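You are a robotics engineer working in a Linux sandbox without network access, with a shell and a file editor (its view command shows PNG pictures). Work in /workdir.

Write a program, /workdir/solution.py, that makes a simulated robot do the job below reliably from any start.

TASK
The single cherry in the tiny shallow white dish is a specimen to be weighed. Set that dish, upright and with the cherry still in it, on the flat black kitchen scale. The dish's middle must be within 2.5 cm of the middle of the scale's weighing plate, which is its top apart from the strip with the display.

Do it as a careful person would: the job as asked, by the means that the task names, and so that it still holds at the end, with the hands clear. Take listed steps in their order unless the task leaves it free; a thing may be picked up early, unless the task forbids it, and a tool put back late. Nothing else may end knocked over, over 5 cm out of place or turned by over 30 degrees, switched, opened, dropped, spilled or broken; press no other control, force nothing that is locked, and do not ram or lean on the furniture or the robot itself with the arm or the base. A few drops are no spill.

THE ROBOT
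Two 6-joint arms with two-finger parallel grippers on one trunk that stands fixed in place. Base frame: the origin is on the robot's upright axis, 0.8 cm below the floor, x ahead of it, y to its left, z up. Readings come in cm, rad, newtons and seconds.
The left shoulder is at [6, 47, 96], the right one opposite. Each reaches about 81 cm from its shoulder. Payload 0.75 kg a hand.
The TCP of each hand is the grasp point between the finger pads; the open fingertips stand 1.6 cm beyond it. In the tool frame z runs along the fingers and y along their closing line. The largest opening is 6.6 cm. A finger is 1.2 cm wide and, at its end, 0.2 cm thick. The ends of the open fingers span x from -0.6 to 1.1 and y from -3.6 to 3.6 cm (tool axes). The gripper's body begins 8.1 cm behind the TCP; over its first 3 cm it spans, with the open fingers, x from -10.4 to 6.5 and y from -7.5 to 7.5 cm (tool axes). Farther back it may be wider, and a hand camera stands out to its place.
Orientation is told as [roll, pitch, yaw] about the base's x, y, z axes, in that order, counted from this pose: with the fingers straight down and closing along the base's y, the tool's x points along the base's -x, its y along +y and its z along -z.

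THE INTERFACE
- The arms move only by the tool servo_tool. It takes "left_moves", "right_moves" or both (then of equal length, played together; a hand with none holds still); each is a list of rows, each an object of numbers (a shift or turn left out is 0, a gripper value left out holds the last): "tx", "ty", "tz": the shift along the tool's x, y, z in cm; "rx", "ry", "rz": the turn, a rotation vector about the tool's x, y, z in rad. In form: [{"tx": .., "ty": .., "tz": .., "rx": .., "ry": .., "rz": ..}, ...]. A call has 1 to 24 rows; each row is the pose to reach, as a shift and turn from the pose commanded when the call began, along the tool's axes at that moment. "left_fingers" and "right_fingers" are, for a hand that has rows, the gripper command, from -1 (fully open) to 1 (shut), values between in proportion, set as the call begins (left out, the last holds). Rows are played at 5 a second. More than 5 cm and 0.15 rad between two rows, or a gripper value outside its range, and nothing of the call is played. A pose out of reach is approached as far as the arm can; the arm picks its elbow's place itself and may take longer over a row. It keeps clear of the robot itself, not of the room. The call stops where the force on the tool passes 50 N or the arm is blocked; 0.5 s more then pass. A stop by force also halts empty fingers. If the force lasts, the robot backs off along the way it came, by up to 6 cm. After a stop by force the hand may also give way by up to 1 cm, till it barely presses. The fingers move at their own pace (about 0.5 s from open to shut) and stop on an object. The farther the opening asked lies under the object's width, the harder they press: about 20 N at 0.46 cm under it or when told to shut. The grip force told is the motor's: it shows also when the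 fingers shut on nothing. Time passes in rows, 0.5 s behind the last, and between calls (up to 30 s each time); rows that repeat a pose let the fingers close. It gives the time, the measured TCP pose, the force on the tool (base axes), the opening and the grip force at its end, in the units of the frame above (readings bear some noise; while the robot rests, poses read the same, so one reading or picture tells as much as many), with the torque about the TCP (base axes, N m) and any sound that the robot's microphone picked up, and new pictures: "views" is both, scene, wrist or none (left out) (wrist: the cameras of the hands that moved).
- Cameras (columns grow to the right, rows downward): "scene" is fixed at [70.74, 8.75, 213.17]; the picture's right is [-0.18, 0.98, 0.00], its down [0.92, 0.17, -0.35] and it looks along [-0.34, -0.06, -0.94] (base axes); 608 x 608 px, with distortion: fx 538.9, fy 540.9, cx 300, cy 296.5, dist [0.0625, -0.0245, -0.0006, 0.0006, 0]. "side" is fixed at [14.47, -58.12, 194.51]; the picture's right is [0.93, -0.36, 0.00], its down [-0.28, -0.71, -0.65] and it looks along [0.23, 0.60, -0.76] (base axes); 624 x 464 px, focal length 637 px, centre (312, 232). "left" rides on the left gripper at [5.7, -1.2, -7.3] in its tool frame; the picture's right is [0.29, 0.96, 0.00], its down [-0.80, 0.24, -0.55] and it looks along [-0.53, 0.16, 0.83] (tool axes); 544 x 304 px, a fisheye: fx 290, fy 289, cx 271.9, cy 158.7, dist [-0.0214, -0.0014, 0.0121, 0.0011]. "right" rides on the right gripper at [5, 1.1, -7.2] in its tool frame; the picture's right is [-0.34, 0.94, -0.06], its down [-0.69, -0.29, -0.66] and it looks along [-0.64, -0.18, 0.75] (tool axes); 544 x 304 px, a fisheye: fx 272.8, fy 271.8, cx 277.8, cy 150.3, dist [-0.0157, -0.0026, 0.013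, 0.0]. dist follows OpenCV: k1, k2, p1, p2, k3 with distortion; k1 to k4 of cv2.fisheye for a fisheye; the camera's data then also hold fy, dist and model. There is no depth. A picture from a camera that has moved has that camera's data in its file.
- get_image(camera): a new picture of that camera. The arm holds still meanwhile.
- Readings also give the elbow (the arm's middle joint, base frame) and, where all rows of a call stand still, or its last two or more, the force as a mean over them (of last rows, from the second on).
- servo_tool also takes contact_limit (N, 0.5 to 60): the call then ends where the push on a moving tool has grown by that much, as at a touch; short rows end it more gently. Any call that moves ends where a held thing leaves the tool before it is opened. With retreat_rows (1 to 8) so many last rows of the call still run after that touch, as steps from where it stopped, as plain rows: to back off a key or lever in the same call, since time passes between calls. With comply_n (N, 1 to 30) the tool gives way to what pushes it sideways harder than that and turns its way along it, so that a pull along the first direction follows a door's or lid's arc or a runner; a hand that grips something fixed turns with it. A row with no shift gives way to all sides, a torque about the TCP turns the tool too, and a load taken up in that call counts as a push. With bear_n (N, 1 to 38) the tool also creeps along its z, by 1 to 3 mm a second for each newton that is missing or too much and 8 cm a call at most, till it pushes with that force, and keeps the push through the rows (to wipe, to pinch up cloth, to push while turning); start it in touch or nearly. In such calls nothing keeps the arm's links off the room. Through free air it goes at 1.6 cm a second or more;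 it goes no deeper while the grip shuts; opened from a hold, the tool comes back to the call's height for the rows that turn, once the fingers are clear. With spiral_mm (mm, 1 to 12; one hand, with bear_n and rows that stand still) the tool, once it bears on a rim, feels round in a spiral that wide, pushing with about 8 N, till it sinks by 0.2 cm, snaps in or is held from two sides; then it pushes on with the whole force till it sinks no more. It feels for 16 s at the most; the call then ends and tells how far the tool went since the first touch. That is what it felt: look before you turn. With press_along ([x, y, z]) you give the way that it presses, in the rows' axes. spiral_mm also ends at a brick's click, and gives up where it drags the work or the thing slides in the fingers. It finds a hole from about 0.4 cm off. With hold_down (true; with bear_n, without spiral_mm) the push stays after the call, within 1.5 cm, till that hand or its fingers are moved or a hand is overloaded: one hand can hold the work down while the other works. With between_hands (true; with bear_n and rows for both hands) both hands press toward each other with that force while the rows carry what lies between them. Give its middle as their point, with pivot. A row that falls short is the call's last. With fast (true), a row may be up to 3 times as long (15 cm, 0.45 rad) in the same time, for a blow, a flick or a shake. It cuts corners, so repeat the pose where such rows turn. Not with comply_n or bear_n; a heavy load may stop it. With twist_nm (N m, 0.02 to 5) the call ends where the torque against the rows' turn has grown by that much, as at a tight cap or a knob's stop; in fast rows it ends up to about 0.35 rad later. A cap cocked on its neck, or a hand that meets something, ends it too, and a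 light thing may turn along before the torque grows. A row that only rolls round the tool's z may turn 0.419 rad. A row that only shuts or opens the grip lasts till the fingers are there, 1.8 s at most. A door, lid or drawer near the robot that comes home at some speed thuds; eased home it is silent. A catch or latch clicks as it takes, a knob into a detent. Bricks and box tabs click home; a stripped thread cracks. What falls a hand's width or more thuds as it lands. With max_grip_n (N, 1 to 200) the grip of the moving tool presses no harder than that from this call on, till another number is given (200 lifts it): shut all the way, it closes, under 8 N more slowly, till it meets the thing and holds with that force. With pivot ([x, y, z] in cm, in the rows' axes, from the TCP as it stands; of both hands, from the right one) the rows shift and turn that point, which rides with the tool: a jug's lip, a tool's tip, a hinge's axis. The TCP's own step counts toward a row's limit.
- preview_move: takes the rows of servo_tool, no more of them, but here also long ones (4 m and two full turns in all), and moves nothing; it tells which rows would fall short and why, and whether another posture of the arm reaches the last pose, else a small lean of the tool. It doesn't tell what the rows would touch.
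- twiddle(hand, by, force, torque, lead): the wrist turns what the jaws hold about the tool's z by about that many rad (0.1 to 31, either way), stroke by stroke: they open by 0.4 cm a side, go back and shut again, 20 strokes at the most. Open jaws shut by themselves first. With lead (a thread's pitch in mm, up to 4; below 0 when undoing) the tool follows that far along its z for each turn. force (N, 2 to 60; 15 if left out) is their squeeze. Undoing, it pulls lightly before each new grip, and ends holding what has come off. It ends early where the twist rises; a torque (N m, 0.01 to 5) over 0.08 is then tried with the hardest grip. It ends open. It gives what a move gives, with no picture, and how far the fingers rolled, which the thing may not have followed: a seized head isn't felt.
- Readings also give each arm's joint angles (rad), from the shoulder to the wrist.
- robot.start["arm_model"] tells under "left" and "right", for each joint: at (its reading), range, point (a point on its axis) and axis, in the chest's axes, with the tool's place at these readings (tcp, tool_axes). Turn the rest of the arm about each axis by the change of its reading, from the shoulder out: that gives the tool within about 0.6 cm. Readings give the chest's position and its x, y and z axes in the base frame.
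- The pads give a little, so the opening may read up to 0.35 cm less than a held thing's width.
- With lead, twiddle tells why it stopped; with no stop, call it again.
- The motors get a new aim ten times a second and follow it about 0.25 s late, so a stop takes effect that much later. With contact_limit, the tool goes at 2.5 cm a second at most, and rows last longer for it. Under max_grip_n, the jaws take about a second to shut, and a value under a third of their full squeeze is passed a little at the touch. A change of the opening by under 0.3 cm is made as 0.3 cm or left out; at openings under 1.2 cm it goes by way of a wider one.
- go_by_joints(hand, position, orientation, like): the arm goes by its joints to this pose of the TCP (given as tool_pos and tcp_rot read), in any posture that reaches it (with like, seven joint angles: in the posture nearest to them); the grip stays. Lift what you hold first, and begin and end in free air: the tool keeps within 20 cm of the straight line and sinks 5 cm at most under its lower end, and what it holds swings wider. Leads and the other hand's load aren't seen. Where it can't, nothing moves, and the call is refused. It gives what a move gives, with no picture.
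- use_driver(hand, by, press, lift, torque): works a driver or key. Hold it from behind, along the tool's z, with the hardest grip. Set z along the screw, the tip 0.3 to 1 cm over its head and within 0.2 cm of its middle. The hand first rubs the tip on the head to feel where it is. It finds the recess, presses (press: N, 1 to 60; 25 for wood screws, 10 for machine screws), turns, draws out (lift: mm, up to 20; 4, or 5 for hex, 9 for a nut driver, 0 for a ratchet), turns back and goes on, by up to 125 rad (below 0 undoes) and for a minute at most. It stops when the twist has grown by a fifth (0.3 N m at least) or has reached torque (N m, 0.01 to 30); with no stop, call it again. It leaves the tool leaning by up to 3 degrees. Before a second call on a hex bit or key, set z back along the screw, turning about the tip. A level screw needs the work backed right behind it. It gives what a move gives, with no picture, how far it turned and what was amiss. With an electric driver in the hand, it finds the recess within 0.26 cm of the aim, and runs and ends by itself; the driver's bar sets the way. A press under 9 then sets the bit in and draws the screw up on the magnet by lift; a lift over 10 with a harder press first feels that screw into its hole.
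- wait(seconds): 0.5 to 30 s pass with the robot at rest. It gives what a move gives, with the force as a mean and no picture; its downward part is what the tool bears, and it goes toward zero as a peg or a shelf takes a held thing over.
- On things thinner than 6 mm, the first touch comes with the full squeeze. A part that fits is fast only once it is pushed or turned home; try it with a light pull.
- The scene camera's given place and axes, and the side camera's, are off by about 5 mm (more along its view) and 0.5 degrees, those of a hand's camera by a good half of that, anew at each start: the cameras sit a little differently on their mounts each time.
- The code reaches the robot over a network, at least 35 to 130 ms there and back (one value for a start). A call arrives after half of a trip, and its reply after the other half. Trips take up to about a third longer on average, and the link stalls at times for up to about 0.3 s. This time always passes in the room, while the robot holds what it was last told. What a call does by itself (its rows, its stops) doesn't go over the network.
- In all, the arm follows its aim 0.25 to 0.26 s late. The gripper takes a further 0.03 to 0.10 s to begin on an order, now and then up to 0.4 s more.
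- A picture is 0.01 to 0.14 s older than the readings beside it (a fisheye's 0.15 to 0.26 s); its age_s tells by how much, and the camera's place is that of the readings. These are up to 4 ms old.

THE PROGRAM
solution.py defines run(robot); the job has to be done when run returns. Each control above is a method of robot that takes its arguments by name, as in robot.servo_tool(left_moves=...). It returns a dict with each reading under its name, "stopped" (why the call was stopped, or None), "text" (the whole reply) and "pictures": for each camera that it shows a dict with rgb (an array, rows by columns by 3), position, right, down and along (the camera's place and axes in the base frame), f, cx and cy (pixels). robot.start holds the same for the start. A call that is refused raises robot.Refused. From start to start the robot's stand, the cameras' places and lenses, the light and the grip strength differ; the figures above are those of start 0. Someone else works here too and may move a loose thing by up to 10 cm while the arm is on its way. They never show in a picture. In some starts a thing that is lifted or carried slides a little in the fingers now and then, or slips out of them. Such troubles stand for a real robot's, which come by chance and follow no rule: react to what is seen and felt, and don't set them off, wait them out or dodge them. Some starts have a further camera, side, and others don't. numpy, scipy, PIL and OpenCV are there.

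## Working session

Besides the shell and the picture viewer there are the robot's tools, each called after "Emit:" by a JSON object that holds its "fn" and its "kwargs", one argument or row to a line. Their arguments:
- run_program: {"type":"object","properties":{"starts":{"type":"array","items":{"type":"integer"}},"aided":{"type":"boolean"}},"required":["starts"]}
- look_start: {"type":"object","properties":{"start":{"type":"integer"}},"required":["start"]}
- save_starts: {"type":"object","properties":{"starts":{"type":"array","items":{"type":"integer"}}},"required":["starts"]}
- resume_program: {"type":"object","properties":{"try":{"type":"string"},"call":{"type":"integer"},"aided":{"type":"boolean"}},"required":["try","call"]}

Start 0 reads:
clock: 0.0
left_tool_pos: [30.01, 46.99, 115.77]
left_tcp_rot: [0.002, 0.009, 0.002]
left_force: [-0.3, -0.2, -0.3]
left_wrist_torque: [-0.02, 0.02, -0.01]
left_opening: 6.59
left_grasp_force: 0.0
left_joint angles: [0.002, -0.337, 0.0, 1.587, -0.002, 1.901, 0.002]
left_elbow: [1.69, 47.0, 126.3]
right_tool_pos: [30.01, -47.08, 115.8]
right_tcp_rot: [0.0, 0.007, 0.0]
right_force: [-0.2, 1.1, -0.8]
right_wrist_torque: [-0.02, -0.06, -0.03]
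right_opening: 6.59
right_grasp_force: 0.1
right_joint angles: [-0.003, -0.337, 0.0, 1.587, 0.0, 1.899, -0.003]
right_elbow: [1.71, -47.01, 126.31]
chest position: [-0.01, -0.02, 96.0]
chest axes: [[1.0, 0.0, 0.0], [0.0, 1.0, 0.0], [0.0, 0.0, 1.0]]
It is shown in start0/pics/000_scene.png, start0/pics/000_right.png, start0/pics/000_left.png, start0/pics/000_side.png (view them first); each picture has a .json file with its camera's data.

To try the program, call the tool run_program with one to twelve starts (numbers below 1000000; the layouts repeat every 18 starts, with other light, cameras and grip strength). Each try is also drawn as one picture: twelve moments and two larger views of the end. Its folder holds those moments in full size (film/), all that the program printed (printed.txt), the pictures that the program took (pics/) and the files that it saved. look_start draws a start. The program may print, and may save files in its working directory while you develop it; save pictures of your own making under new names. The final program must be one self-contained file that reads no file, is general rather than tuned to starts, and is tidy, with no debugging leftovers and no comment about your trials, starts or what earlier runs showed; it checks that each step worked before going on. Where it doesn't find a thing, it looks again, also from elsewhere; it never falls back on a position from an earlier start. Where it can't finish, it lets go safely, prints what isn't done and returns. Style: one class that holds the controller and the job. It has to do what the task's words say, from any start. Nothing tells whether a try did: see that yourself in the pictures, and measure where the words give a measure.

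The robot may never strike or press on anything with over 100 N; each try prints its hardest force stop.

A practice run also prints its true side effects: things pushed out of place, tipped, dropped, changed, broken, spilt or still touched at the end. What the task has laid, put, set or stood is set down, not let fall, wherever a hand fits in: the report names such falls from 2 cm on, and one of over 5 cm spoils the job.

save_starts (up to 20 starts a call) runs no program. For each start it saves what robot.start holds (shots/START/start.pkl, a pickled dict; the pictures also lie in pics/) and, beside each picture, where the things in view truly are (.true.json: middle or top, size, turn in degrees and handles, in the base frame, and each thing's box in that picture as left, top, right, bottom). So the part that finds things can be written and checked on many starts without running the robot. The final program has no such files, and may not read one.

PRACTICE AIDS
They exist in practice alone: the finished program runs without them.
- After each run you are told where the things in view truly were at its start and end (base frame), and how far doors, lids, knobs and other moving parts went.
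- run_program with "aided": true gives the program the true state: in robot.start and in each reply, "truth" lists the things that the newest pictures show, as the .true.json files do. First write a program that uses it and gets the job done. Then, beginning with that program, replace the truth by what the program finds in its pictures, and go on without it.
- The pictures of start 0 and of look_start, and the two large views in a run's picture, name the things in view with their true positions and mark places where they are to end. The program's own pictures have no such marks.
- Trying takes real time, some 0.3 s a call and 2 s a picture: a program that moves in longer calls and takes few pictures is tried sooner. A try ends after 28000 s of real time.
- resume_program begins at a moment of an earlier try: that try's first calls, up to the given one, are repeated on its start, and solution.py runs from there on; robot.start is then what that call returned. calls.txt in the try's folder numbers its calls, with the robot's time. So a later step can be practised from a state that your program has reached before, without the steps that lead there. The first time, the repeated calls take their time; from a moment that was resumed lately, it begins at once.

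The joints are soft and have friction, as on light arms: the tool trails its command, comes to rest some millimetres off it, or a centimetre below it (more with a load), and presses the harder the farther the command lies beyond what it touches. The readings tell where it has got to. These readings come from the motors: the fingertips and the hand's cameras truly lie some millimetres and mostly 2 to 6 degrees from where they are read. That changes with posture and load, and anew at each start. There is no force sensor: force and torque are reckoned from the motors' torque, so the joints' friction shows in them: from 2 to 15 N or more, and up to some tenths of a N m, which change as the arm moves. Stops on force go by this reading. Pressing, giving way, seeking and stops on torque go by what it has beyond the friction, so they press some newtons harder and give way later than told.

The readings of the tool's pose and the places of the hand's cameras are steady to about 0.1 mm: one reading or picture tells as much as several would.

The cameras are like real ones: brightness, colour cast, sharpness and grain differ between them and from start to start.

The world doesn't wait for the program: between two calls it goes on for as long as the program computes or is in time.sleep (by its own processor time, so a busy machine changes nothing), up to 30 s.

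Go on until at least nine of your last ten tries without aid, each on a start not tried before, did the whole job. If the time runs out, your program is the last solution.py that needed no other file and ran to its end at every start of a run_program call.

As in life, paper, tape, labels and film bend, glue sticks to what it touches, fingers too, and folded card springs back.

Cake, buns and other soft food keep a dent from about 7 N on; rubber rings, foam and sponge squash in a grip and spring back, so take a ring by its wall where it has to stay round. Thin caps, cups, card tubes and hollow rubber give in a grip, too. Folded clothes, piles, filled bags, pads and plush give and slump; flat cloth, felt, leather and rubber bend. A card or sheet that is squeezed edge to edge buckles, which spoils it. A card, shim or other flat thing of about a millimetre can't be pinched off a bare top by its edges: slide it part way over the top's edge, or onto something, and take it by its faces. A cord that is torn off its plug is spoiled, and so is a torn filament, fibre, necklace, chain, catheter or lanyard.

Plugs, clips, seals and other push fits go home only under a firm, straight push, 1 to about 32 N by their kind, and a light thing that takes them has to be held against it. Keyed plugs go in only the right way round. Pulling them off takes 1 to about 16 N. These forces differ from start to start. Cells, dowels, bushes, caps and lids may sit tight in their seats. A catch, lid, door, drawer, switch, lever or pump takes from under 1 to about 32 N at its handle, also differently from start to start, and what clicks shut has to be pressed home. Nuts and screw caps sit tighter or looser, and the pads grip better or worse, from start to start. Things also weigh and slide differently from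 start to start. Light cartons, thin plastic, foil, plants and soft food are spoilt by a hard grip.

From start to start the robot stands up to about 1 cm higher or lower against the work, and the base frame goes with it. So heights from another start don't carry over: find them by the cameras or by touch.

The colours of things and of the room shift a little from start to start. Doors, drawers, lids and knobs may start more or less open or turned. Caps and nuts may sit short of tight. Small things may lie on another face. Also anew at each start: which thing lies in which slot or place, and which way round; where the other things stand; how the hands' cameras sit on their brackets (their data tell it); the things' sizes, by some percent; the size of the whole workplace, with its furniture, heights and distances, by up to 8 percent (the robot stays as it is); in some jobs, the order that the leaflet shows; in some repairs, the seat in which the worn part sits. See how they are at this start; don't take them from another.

```bash
cd /workdir; ls -R . | head -50; cat start0/pics/*.json
```

```text
.:
pics
start0

./pics:

./start0:
pics

./start0/pics:
000_left.json
000_left.png
000_right.json
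000_right.png
000_scene.json
000_scene.png
000_side.json
000_side.png
{"position": [24.42, 45.94, 123.1], "right": [-0.2938, 0.9559, 0.0034], "down": [0.8004, 0.244, 0.5476], "along": [0.5225, 0.1635, -0.8368], "f": 290.0, "cx": 271.9, "cy": 158.7, "fy": 289.0, "dist": [-0.0214, -0.0014, 0.0121, 0.0011], "model": "fisheye", "age_s": 0.175}{"position": [25.05, -46.07, 123.05], "right": [0.337, 0.9399, 0.0561], "down": [0.6962, -0.2888, 0.6572], "along": [0.6338, -0.1824, -0.7517], "f": 272.8, "cx": 277.8, "cy": 150.3, "fy": 271.8, "dist": [-0.0157, -0.0026, 0.013, 0.0], "model": "fisheye", "age_s": 0.253}{"position": [70.74, 8.75, 213.17], "right": [-0.1797, 0.9837, 0.0], "down": [0.9225, 0.1685, -0.3472], "along": [-0.3415, -0.0624, -0.9378], "f": 538.9, "cx": 300.0, "cy": 296.5, "fy": 540.9, "dist": [0.0625, -0.0245, -0.0006, 0.0006, 0], "model": "radial", "age_s": 0.03}{"position": [14.47, -58.12, 194.51], "right": [0.9325, -0.3611, 0.0], "down": [-0.2751, -0.7104, -0.6478], "along": [0.2339, 0.6041, -0.7618], "f": 637.4, "cx": 312.0, "cy": 232.0, "age_s": 0.036}
```

View /workdir/start0/pics/000_scene.png

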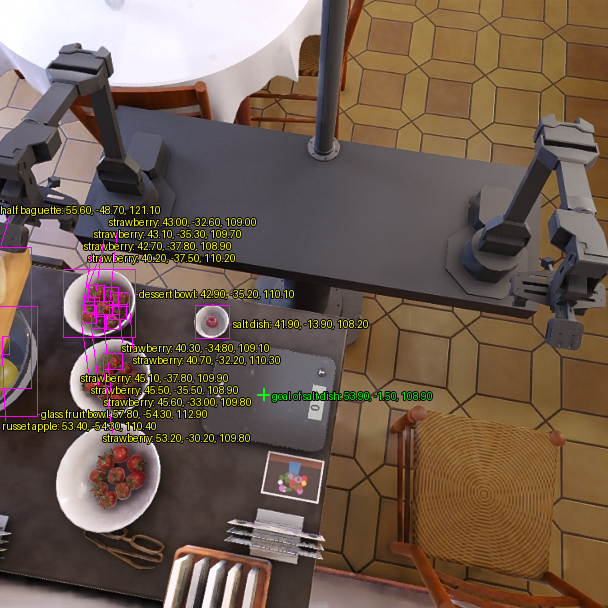

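View /workdir/start0/pics/000_side.png

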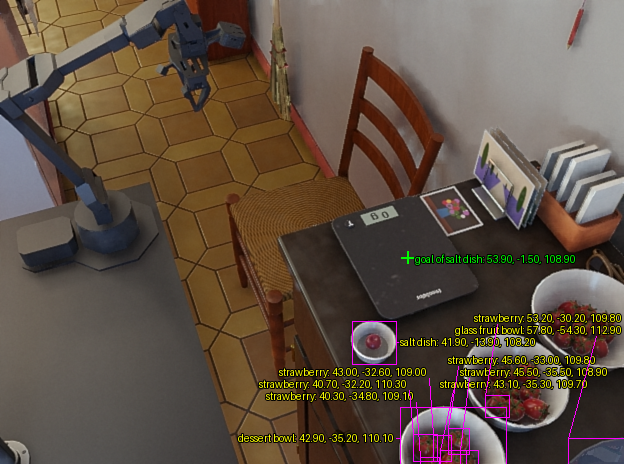

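View /workdir/start0/pics/000_left.png

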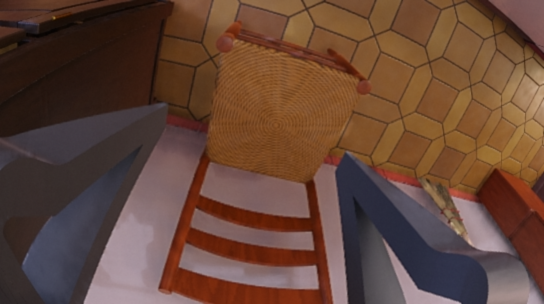

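View /workdir/start0/pics/000_right.png

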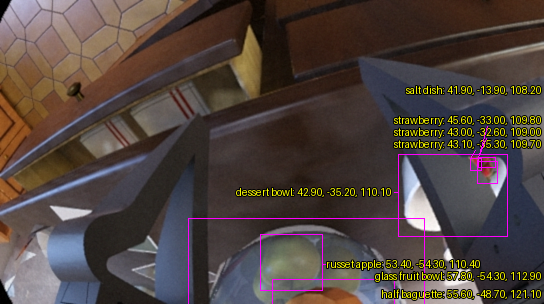

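Emit:
{"fn": "save_starts", "kwargs": {
  "starts": [0,1,2,3,4,5,6,7,8,9,10,11,12,13,14,15,16,17]
}}

```text
shots/0: start.pkl, pics/000_scene.true.json, pics/000_right.true.json, pics/000_left.true.json, pics/000_side.true.json
shots/1: start.pkl, pics/000_scene.true.json, pics/000_right.true.json, pics/000_left.true.json, pics/000_side.true.json
shots/2: start.pkl, pics/000_scene.true.json, pics/000_right.true.json, pics/000_left.true.json, pics/000_side.true.json
shots/3: start.pkl, pics/000_scene.true.json, pics/000_right.true.json, pics/000_left.true.json, pics/000_side.true.json
shots/4: start.pkl, pics/000_scene.true.json, pics/000_right.true.json, pics/000_left.true.json, pics/000_side.true.json
shots/5: start.pkl, pics/000_scene.true.json, pics/000_right.true.json, pics/000_left.true.json, pics/000_side.true.json
shots/6: start.pkl, pics/000_scene.true.json, pics/000_right.true.json, pics/000_left.true.json, pics/000_side.true.json
shots/7: start.pkl, pics/000_scene.true.json, pics/000_right.true.json, pics/000_left.true.json, pics/000_side.true.json
shots/8: start.pkl, pics/000_scene.true.json, pics/000_right.true.json, pics/000_left.true.json, pics/000_side.true.json
shots/9: start.pkl, pics/000_scene.true.json, pics/000_right.true.json, pics/000_left.true.json, pics/000_side.true.json
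shots/10: start.pkl, pics/000_scene.true.json, pics/000_right.true.json, pics/000_left.true.json, pics/000_side.true.json
shots/11: start.pkl, pics/000_scene.true.json, pics/000_right.true.json, pics/000_left.true.json, pics/000_side.true.json
shots/12: start.pkl, pics/000_scene.true.json, pics/000_right.true.json, pics/000_left.true.json, pics/000_side.true.json
shots/13: start.pkl, pics/000_scene.true.json, pics/000_right.true.json, pics/000_left.true.json, pics/000_side.true.json
shots/14: start.pkl, pics/000_scene.true.json, pics/000_right.true.json, pics/000_left.true.json, pics/000_side.true.json
shots/15: start.pkl, pics/000_scene.true.json, pics/000_right.true.json, pics/000_left.true.json, pics/000_side.true.json
shots/16: start.pkl, pics/000_scene.true.json, pics/000_right.true.json, pics/000_left.true.json, pics/000_side.true.json
shots/17: start.pkl, pics/000_scene.true.json, pics/000_right.true.json, pics/000_left.true.json, pics/000_side.true.json
```

```bash
cd /workdir; ls -R shots | head -40; nproc; free -g; python3 -c "import cv2, scipy, numpy; print(cv2.__version__, scipy.__version__, numpy.__version__)"; pip list 2>/dev/null | head -50
```

```text
shots:
0
1
10
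11
12
13
14
15
16
17
2
3
4
5
6
7
8
9

shots/0:
pics
start.pkl

shots/0/pics:
000_left.json
000_left.png
000_left.true.json
000_right.json
000_right.png
000_right.true.json
000_scene.json
000_scene.png
000_scene.true.json
000_side.json
000_side.png
000_side.true.json

shots/1:
pics
2
               total        used        free      shared  buff/cache   available
Mem:               3           0           3           0           0           3
Swap:              0           0           0
4.12.0 1.16.1 2.3.5
```

```bash
cd /workdir; ls . shots; cat shots/0/pics/000_scene.true.json; echo; python3 -c "
import pickle
d=pickle.load(open('shots/0/start.pkl','rb'))
for k,v in d.items():
    if k!='pictures': print(k,':',v)
for k,v in d['pictures'].items():
    print(k,{a:(b if a!='rgb' else b.shape) for a,b in v.items()})
"
```

```text
.:
pics
shots
start0

shots:
0
1
10
11
12
13
14
15
16
17
2
3
4
5
6
7
8
9
{"time_s": 0.0, "things": [{"name": "salt dish", "centre": [41.9, -13.9, 108.2], "size": [6.8, 6.6, 2.4], "yaw": 32.0, "tilt": 0, "foot_top_z": [107.0, 109.4], "box": [195, 305, 229, 338]}, {"name": "kitchen scale pan", "top": [53.9, -1.5, 108.9], "size": [15.5, 14.9], "yaw": -180.0}, {"name": "strawberry", "centre": [40.2, -37.5, 110.2], "size": [3.0, 3.0, 3.4], "yaw": 13.0, "tilt": 14, "foot_top_z": [108.1, 112.2], "box": [88, 285, 104, 301]}, {"name": "strawberry", "centre": [42.7, -37.8, 108.9], "size": [2.8, 2.8, 3.1], "yaw": -77.0, "tilt": 0, "foot_top_z": [107.4, 110.5], "box": [84, 297, 99, 312]}, {"name": "strawberry", "centre": [40.3, -34.8, 109.1], "size": [3.0, 3.0, 3.4], "yaw": 13.0, "tilt": 2, "foot_top_z": [107.4, 110.9], "box": [103, 287, 118, 305]}, {"name": "dessert bowl", "centre": [42.9, -35.2, 110.1], "size": [13.6, 13.2, 6.3], "yaw": 123.0, "tilt": 0, "foot_top_z":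 [107.0, 113.2], "box": [63, 269, 135, 337]}, {"name": "strawberry", "centre": [45.1, -37.8, 109.9], "size": [2.7, 2.7, 3.0], "yaw": -123.0, "tilt": 43, "foot_top_z": [107.8, 112.0], "box": [81, 305, 96, 323]}, {"name": "strawberry", "centre": [43.1, -35.3, 109.7], "size": [2.9, 2.9, 3.2], "yaw": 102.0, "tilt": 24, "foot_top_z": [107.5, 111.9], "box": [94, 301, 112, 316]}, {"name": "strawberry", "centre": [40.7, -32.2, 110.3], "size": [2.9, 2.9, 3.2], "yaw": 64.0, "tilt": 20, "foot_top_z": [108.1, 112.5], "box": [113, 292, 129, 306]}, {"name": "strawberry", "centre": [45.5, -35.5, 108.9], "size": [2.7, 2.7, 3.0], "yaw": -77.0, "tilt": 1, "foot_top_z": [107.4, 110.4], "box": [91, 314, 106, 328]}, {"name": "strawberry", "centre": [43.0, -32.6, 109.0], "size": [2.9, 2.9, 3.2], "yaw": 152.0, "tilt": 2, "foot_top_z": [107.4, 110.7], "box": [109, 304, 126, 319]}, {"name": "strawberry", "centre": [45.6, -33.0, 109.8], "size": [2.8, 2.8, 3.1], "yaw": 106.0, "tilt": 9, "foot_top_z": [108.0, 111.6], "box": [104, 314, 119, 329]}, {"name": "russet apple", "centre": [53.4, -54.3, 110.4], "size": [7.0, 7.0, 6.0], "yaw": 160.0, "tilt": 1, "foot_top_z": [107.3, 113.5], "box": [2, 336, 9, 354]}, {"name": "half baguette", "centre": [55.6, -48.7, 121.1], "corners": [[37.3, -50.3, 120.6], [74.0, -50.0, 121.1], [74.1, -47.4, 121.7], [37.2, -47.7, 121.2]], "top_z": 124.8, "box": [-13, 247, 31, 388]}, {"name": "glass fruit bowl", "centre": [57.8, -54.3, 112.9], "size": [25.1, 24.4, 11.8], "yaw": 59.0, "tilt": 0, "foot_top_z": [107.0, 118.8], "box": [-13, 306, 37, 416]}, {"name": "strawberry", "centre": [53.2, -30.2, 109.8], "size": [2.8, 2.8, 3.1], "yaw": -3.0, "tilt": 18, "foot_top_z": [107.8, 111.8], "box": [103, 353, 122, 369]}]}
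stopped : None
text : clock: 0.0
left_tool_pos: [30.01, 46.99, 115.77]
left_tcp_rot: [0.002, 0.009, 0.002]
left_force: [-0.3, -0.2, -0.3]
left_wrist_torque: [-0.02, 0.02, -0.01]
left_opening: 6.59
left_grasp_force: 0.0
left_joint angles: [0.002, -0.337, 0.0, 1.587, -0.002, 1.901, 0.002]
left_elbow: [1.69, 47.0, 126.3]
right_tool_pos: [30.01, -47.08, 115.8]
right_tcp_rot: [0.0, 0.007, 0.0]
right_force: [-0.2, 1.1, -0.8]
right_wrist_torque: [-0.02, -0.06, -0.03]
right_opening: 6.59
right_grasp_force: 0.1
right_joint angles: [-0.003, -0.337, 0.0, 1.587, 0.0, 1.899, -0.003]
right_elbow: [1.71, -47.01, 126.31]
chest position: [-0.01, -0.02, 96.0]
chest axes: [[1.0, 0.0, 0.0], [0.0, 1.0, 0.0], [0.0, 0.0, 1.0]]
clock : 0.0
left_tool_pos : [30.01, 46.99, 115.77]
left_tcp_rot : [0.002, 0.009, 0.002]
left_force : [-0.3, -0.2, -0.3]
left_wrist_torque : [-0.02, 0.02, -0.01]
left_opening : 6.59
left_grasp_force : 0.0
left_joint angles : [0.002, -0.337, 0.0, 1.587, -0.002, 1.901, 0.002]
left_elbow : [1.69, 47.0, 126.3]
right_tool_pos : [30.01, -47.08, 115.8]
right_tcp_rot : [0.0, 0.007, 0.0]
right_force : [-0.2, 1.1, -0.8]
right_wrist_torque : [-0.02, -0.06, -0.03]
right_opening : 6.59
right_grasp_force : 0.1
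right_joint angles : [-0.003, -0.337, 0.0, 1.587, 0.0, 1.899, -0.003]
right_elbow : [1.71, -47.01, 126.31]
chest position : [-0.01, -0.02, 96.0]
chest axes : [[1.0, 0.0, 0.0], [0.0, 1.0, 0.0], [0.0, 0.0, 1.0]]
arm_model : {'left': {'at': [0.00192, -0.33632, 0.0, 1.5872, -0.00192, 1.90084, 0.00192], 'range': [[-3.05433, 3.05433], [-1.81514, 1.22173], [0.0, 0.0], [0.03491, 3.10669], [-3.05433, 3.05433], [-1.8326, 2.19911], [-3.05433, 3.05433]], 'point': [[6.0, 47.0, -4.81], [6.0, 47.0, 0.0], [6.0, 47.0, 0.0], [1.72, 47.01, 30.28], [20.7, 46.97, 36.57], [30.2, 46.95, 39.72], [30.09, 46.97, 29.25]], 'axis': [[0.0, 0.0, -1.0], [0.0019, 1.0, 0.0], [0.0, 0.0, 0.0], [0.0019, 1.0, 0.0], [-0.9493, 0.0018, -0.3145], [0.0013, 1.0, 0.0018], [0.0102, -0.0018, 0.9999]], 'slides': [False, False, False, False, False, False, False], 'tcp': [30.0, 46.99, 19.75], 'tool_axes': [[-1.0, -0.0015, 0.0094], [-0.0015, 1.0, 0.0018], [-0.0094, 0.0018, -1.0]]}, 'right': {'at': [-0.00297, -0.3372, 0.0, 1.58633, -0.00052, 1.89962, -0.00367], 'range': [[-3.05433, 3.05433], [-1.81514, 1.22173], [0.0, 0.0], [0.03491, 3.10669], [-3.05433, 3.05433], [-1.8326, 2.19911], [-3.05433, 3.05433]], 'point': [[6.0, -47.0, -4.8], [6.0, -47.0, 0.0], [6.0, -47.0, 0.0], [1.7, -46.99, 30.28], [20.67, -47.04, 36.6], [30.16, -47.07, 39.77], [30.08, -47.08, 29.29]], 'axis': [[0.0, 0.0, 1.0], [0.003, 1.0, 0.0], [0.0, 0.0, 0.0], [0.003, 1.0, 0.0], [0.9487, -0.0029, 0.3161], [0.0032, 1.0, -0.0005], [-0.0072, -0.0005, -1.0]], 'slides': [False, False, False, False, False, False, False], 'tcp': [30.02, -47.08, 19.79], 'tool_axes': [[-1.0, 0.0004, 0.0064], [0.0004, 1.0, -0.0005], [-0.0064, -0.0005, -1.0]]}}
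scene {'position': array([ 70.74,   8.75, 213.17]), 'right': array([-0.1797,  0.9837,  0.    ]), 'down': array([ 0.9225,  0.1685, -0.3472]), 'along': array([-0.3415, -0.0624, -0.9378]), 'f': 538.9, 'cx': 300.0, 'cy': 296.5, 'fy': 540.9, 'dist': array([ 0.0625, -0.0245, -0.0006,  0.0006,  0.    ]), 'model': 'radial', 'age_s': 0.03, 'rgb': (608, 608, 3)}
right {'position': array([ 25.05, -46.07, 123.05]), 'right': array([0.337 , 0.9399, 0.0561]), 'down': array([ 0.6962, -0.2888,  0.6572]), 'along': array([ 0.6338, -0.1824, -0.7517]), 'f': 272.8, 'cx': 277.8, 'cy': 150.3, 'fy': 271.8, 'dist': array([-0.0157, -0.0026,  0.013 ,  0.    ]), 'model': 'fisheye', 'age_s': 0.253, 'rgb': (304, 544, 3)}
left {'position': array([ 24.42,  45.94, 123.1 ]), 'right': array([-0.2938,  0.9559,  0.0034]), 'down': array([0.8004, 0.244 , 0.5476]), 'along': array([ 0.5225,  0.1635, -0.8368]), 'f': 290.0, 'cx': 271.9, 'cy': 158.7, 'fy': 289.0, 'dist': array([-0.0214, -0.0014,  0.0121,  0.0011]), 'model': 'fisheye', 'age_s': 0.175, 'rgb': (304, 544, 3)}
side {'position': array([ 14.47, -58.12, 194.51]), 'right': array([ 0.9325, -0.3611,  0.    ]), 'down': array([-0.2751, -0.7104, -0.6478]), 'along': array([ 0.2339,  0.6041, -0.7618]), 'f': 637.4, 'cx': 312.0, 'cy': 232.0, 'age_s': 0.036, 'rgb': (464, 624, 3)}
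```

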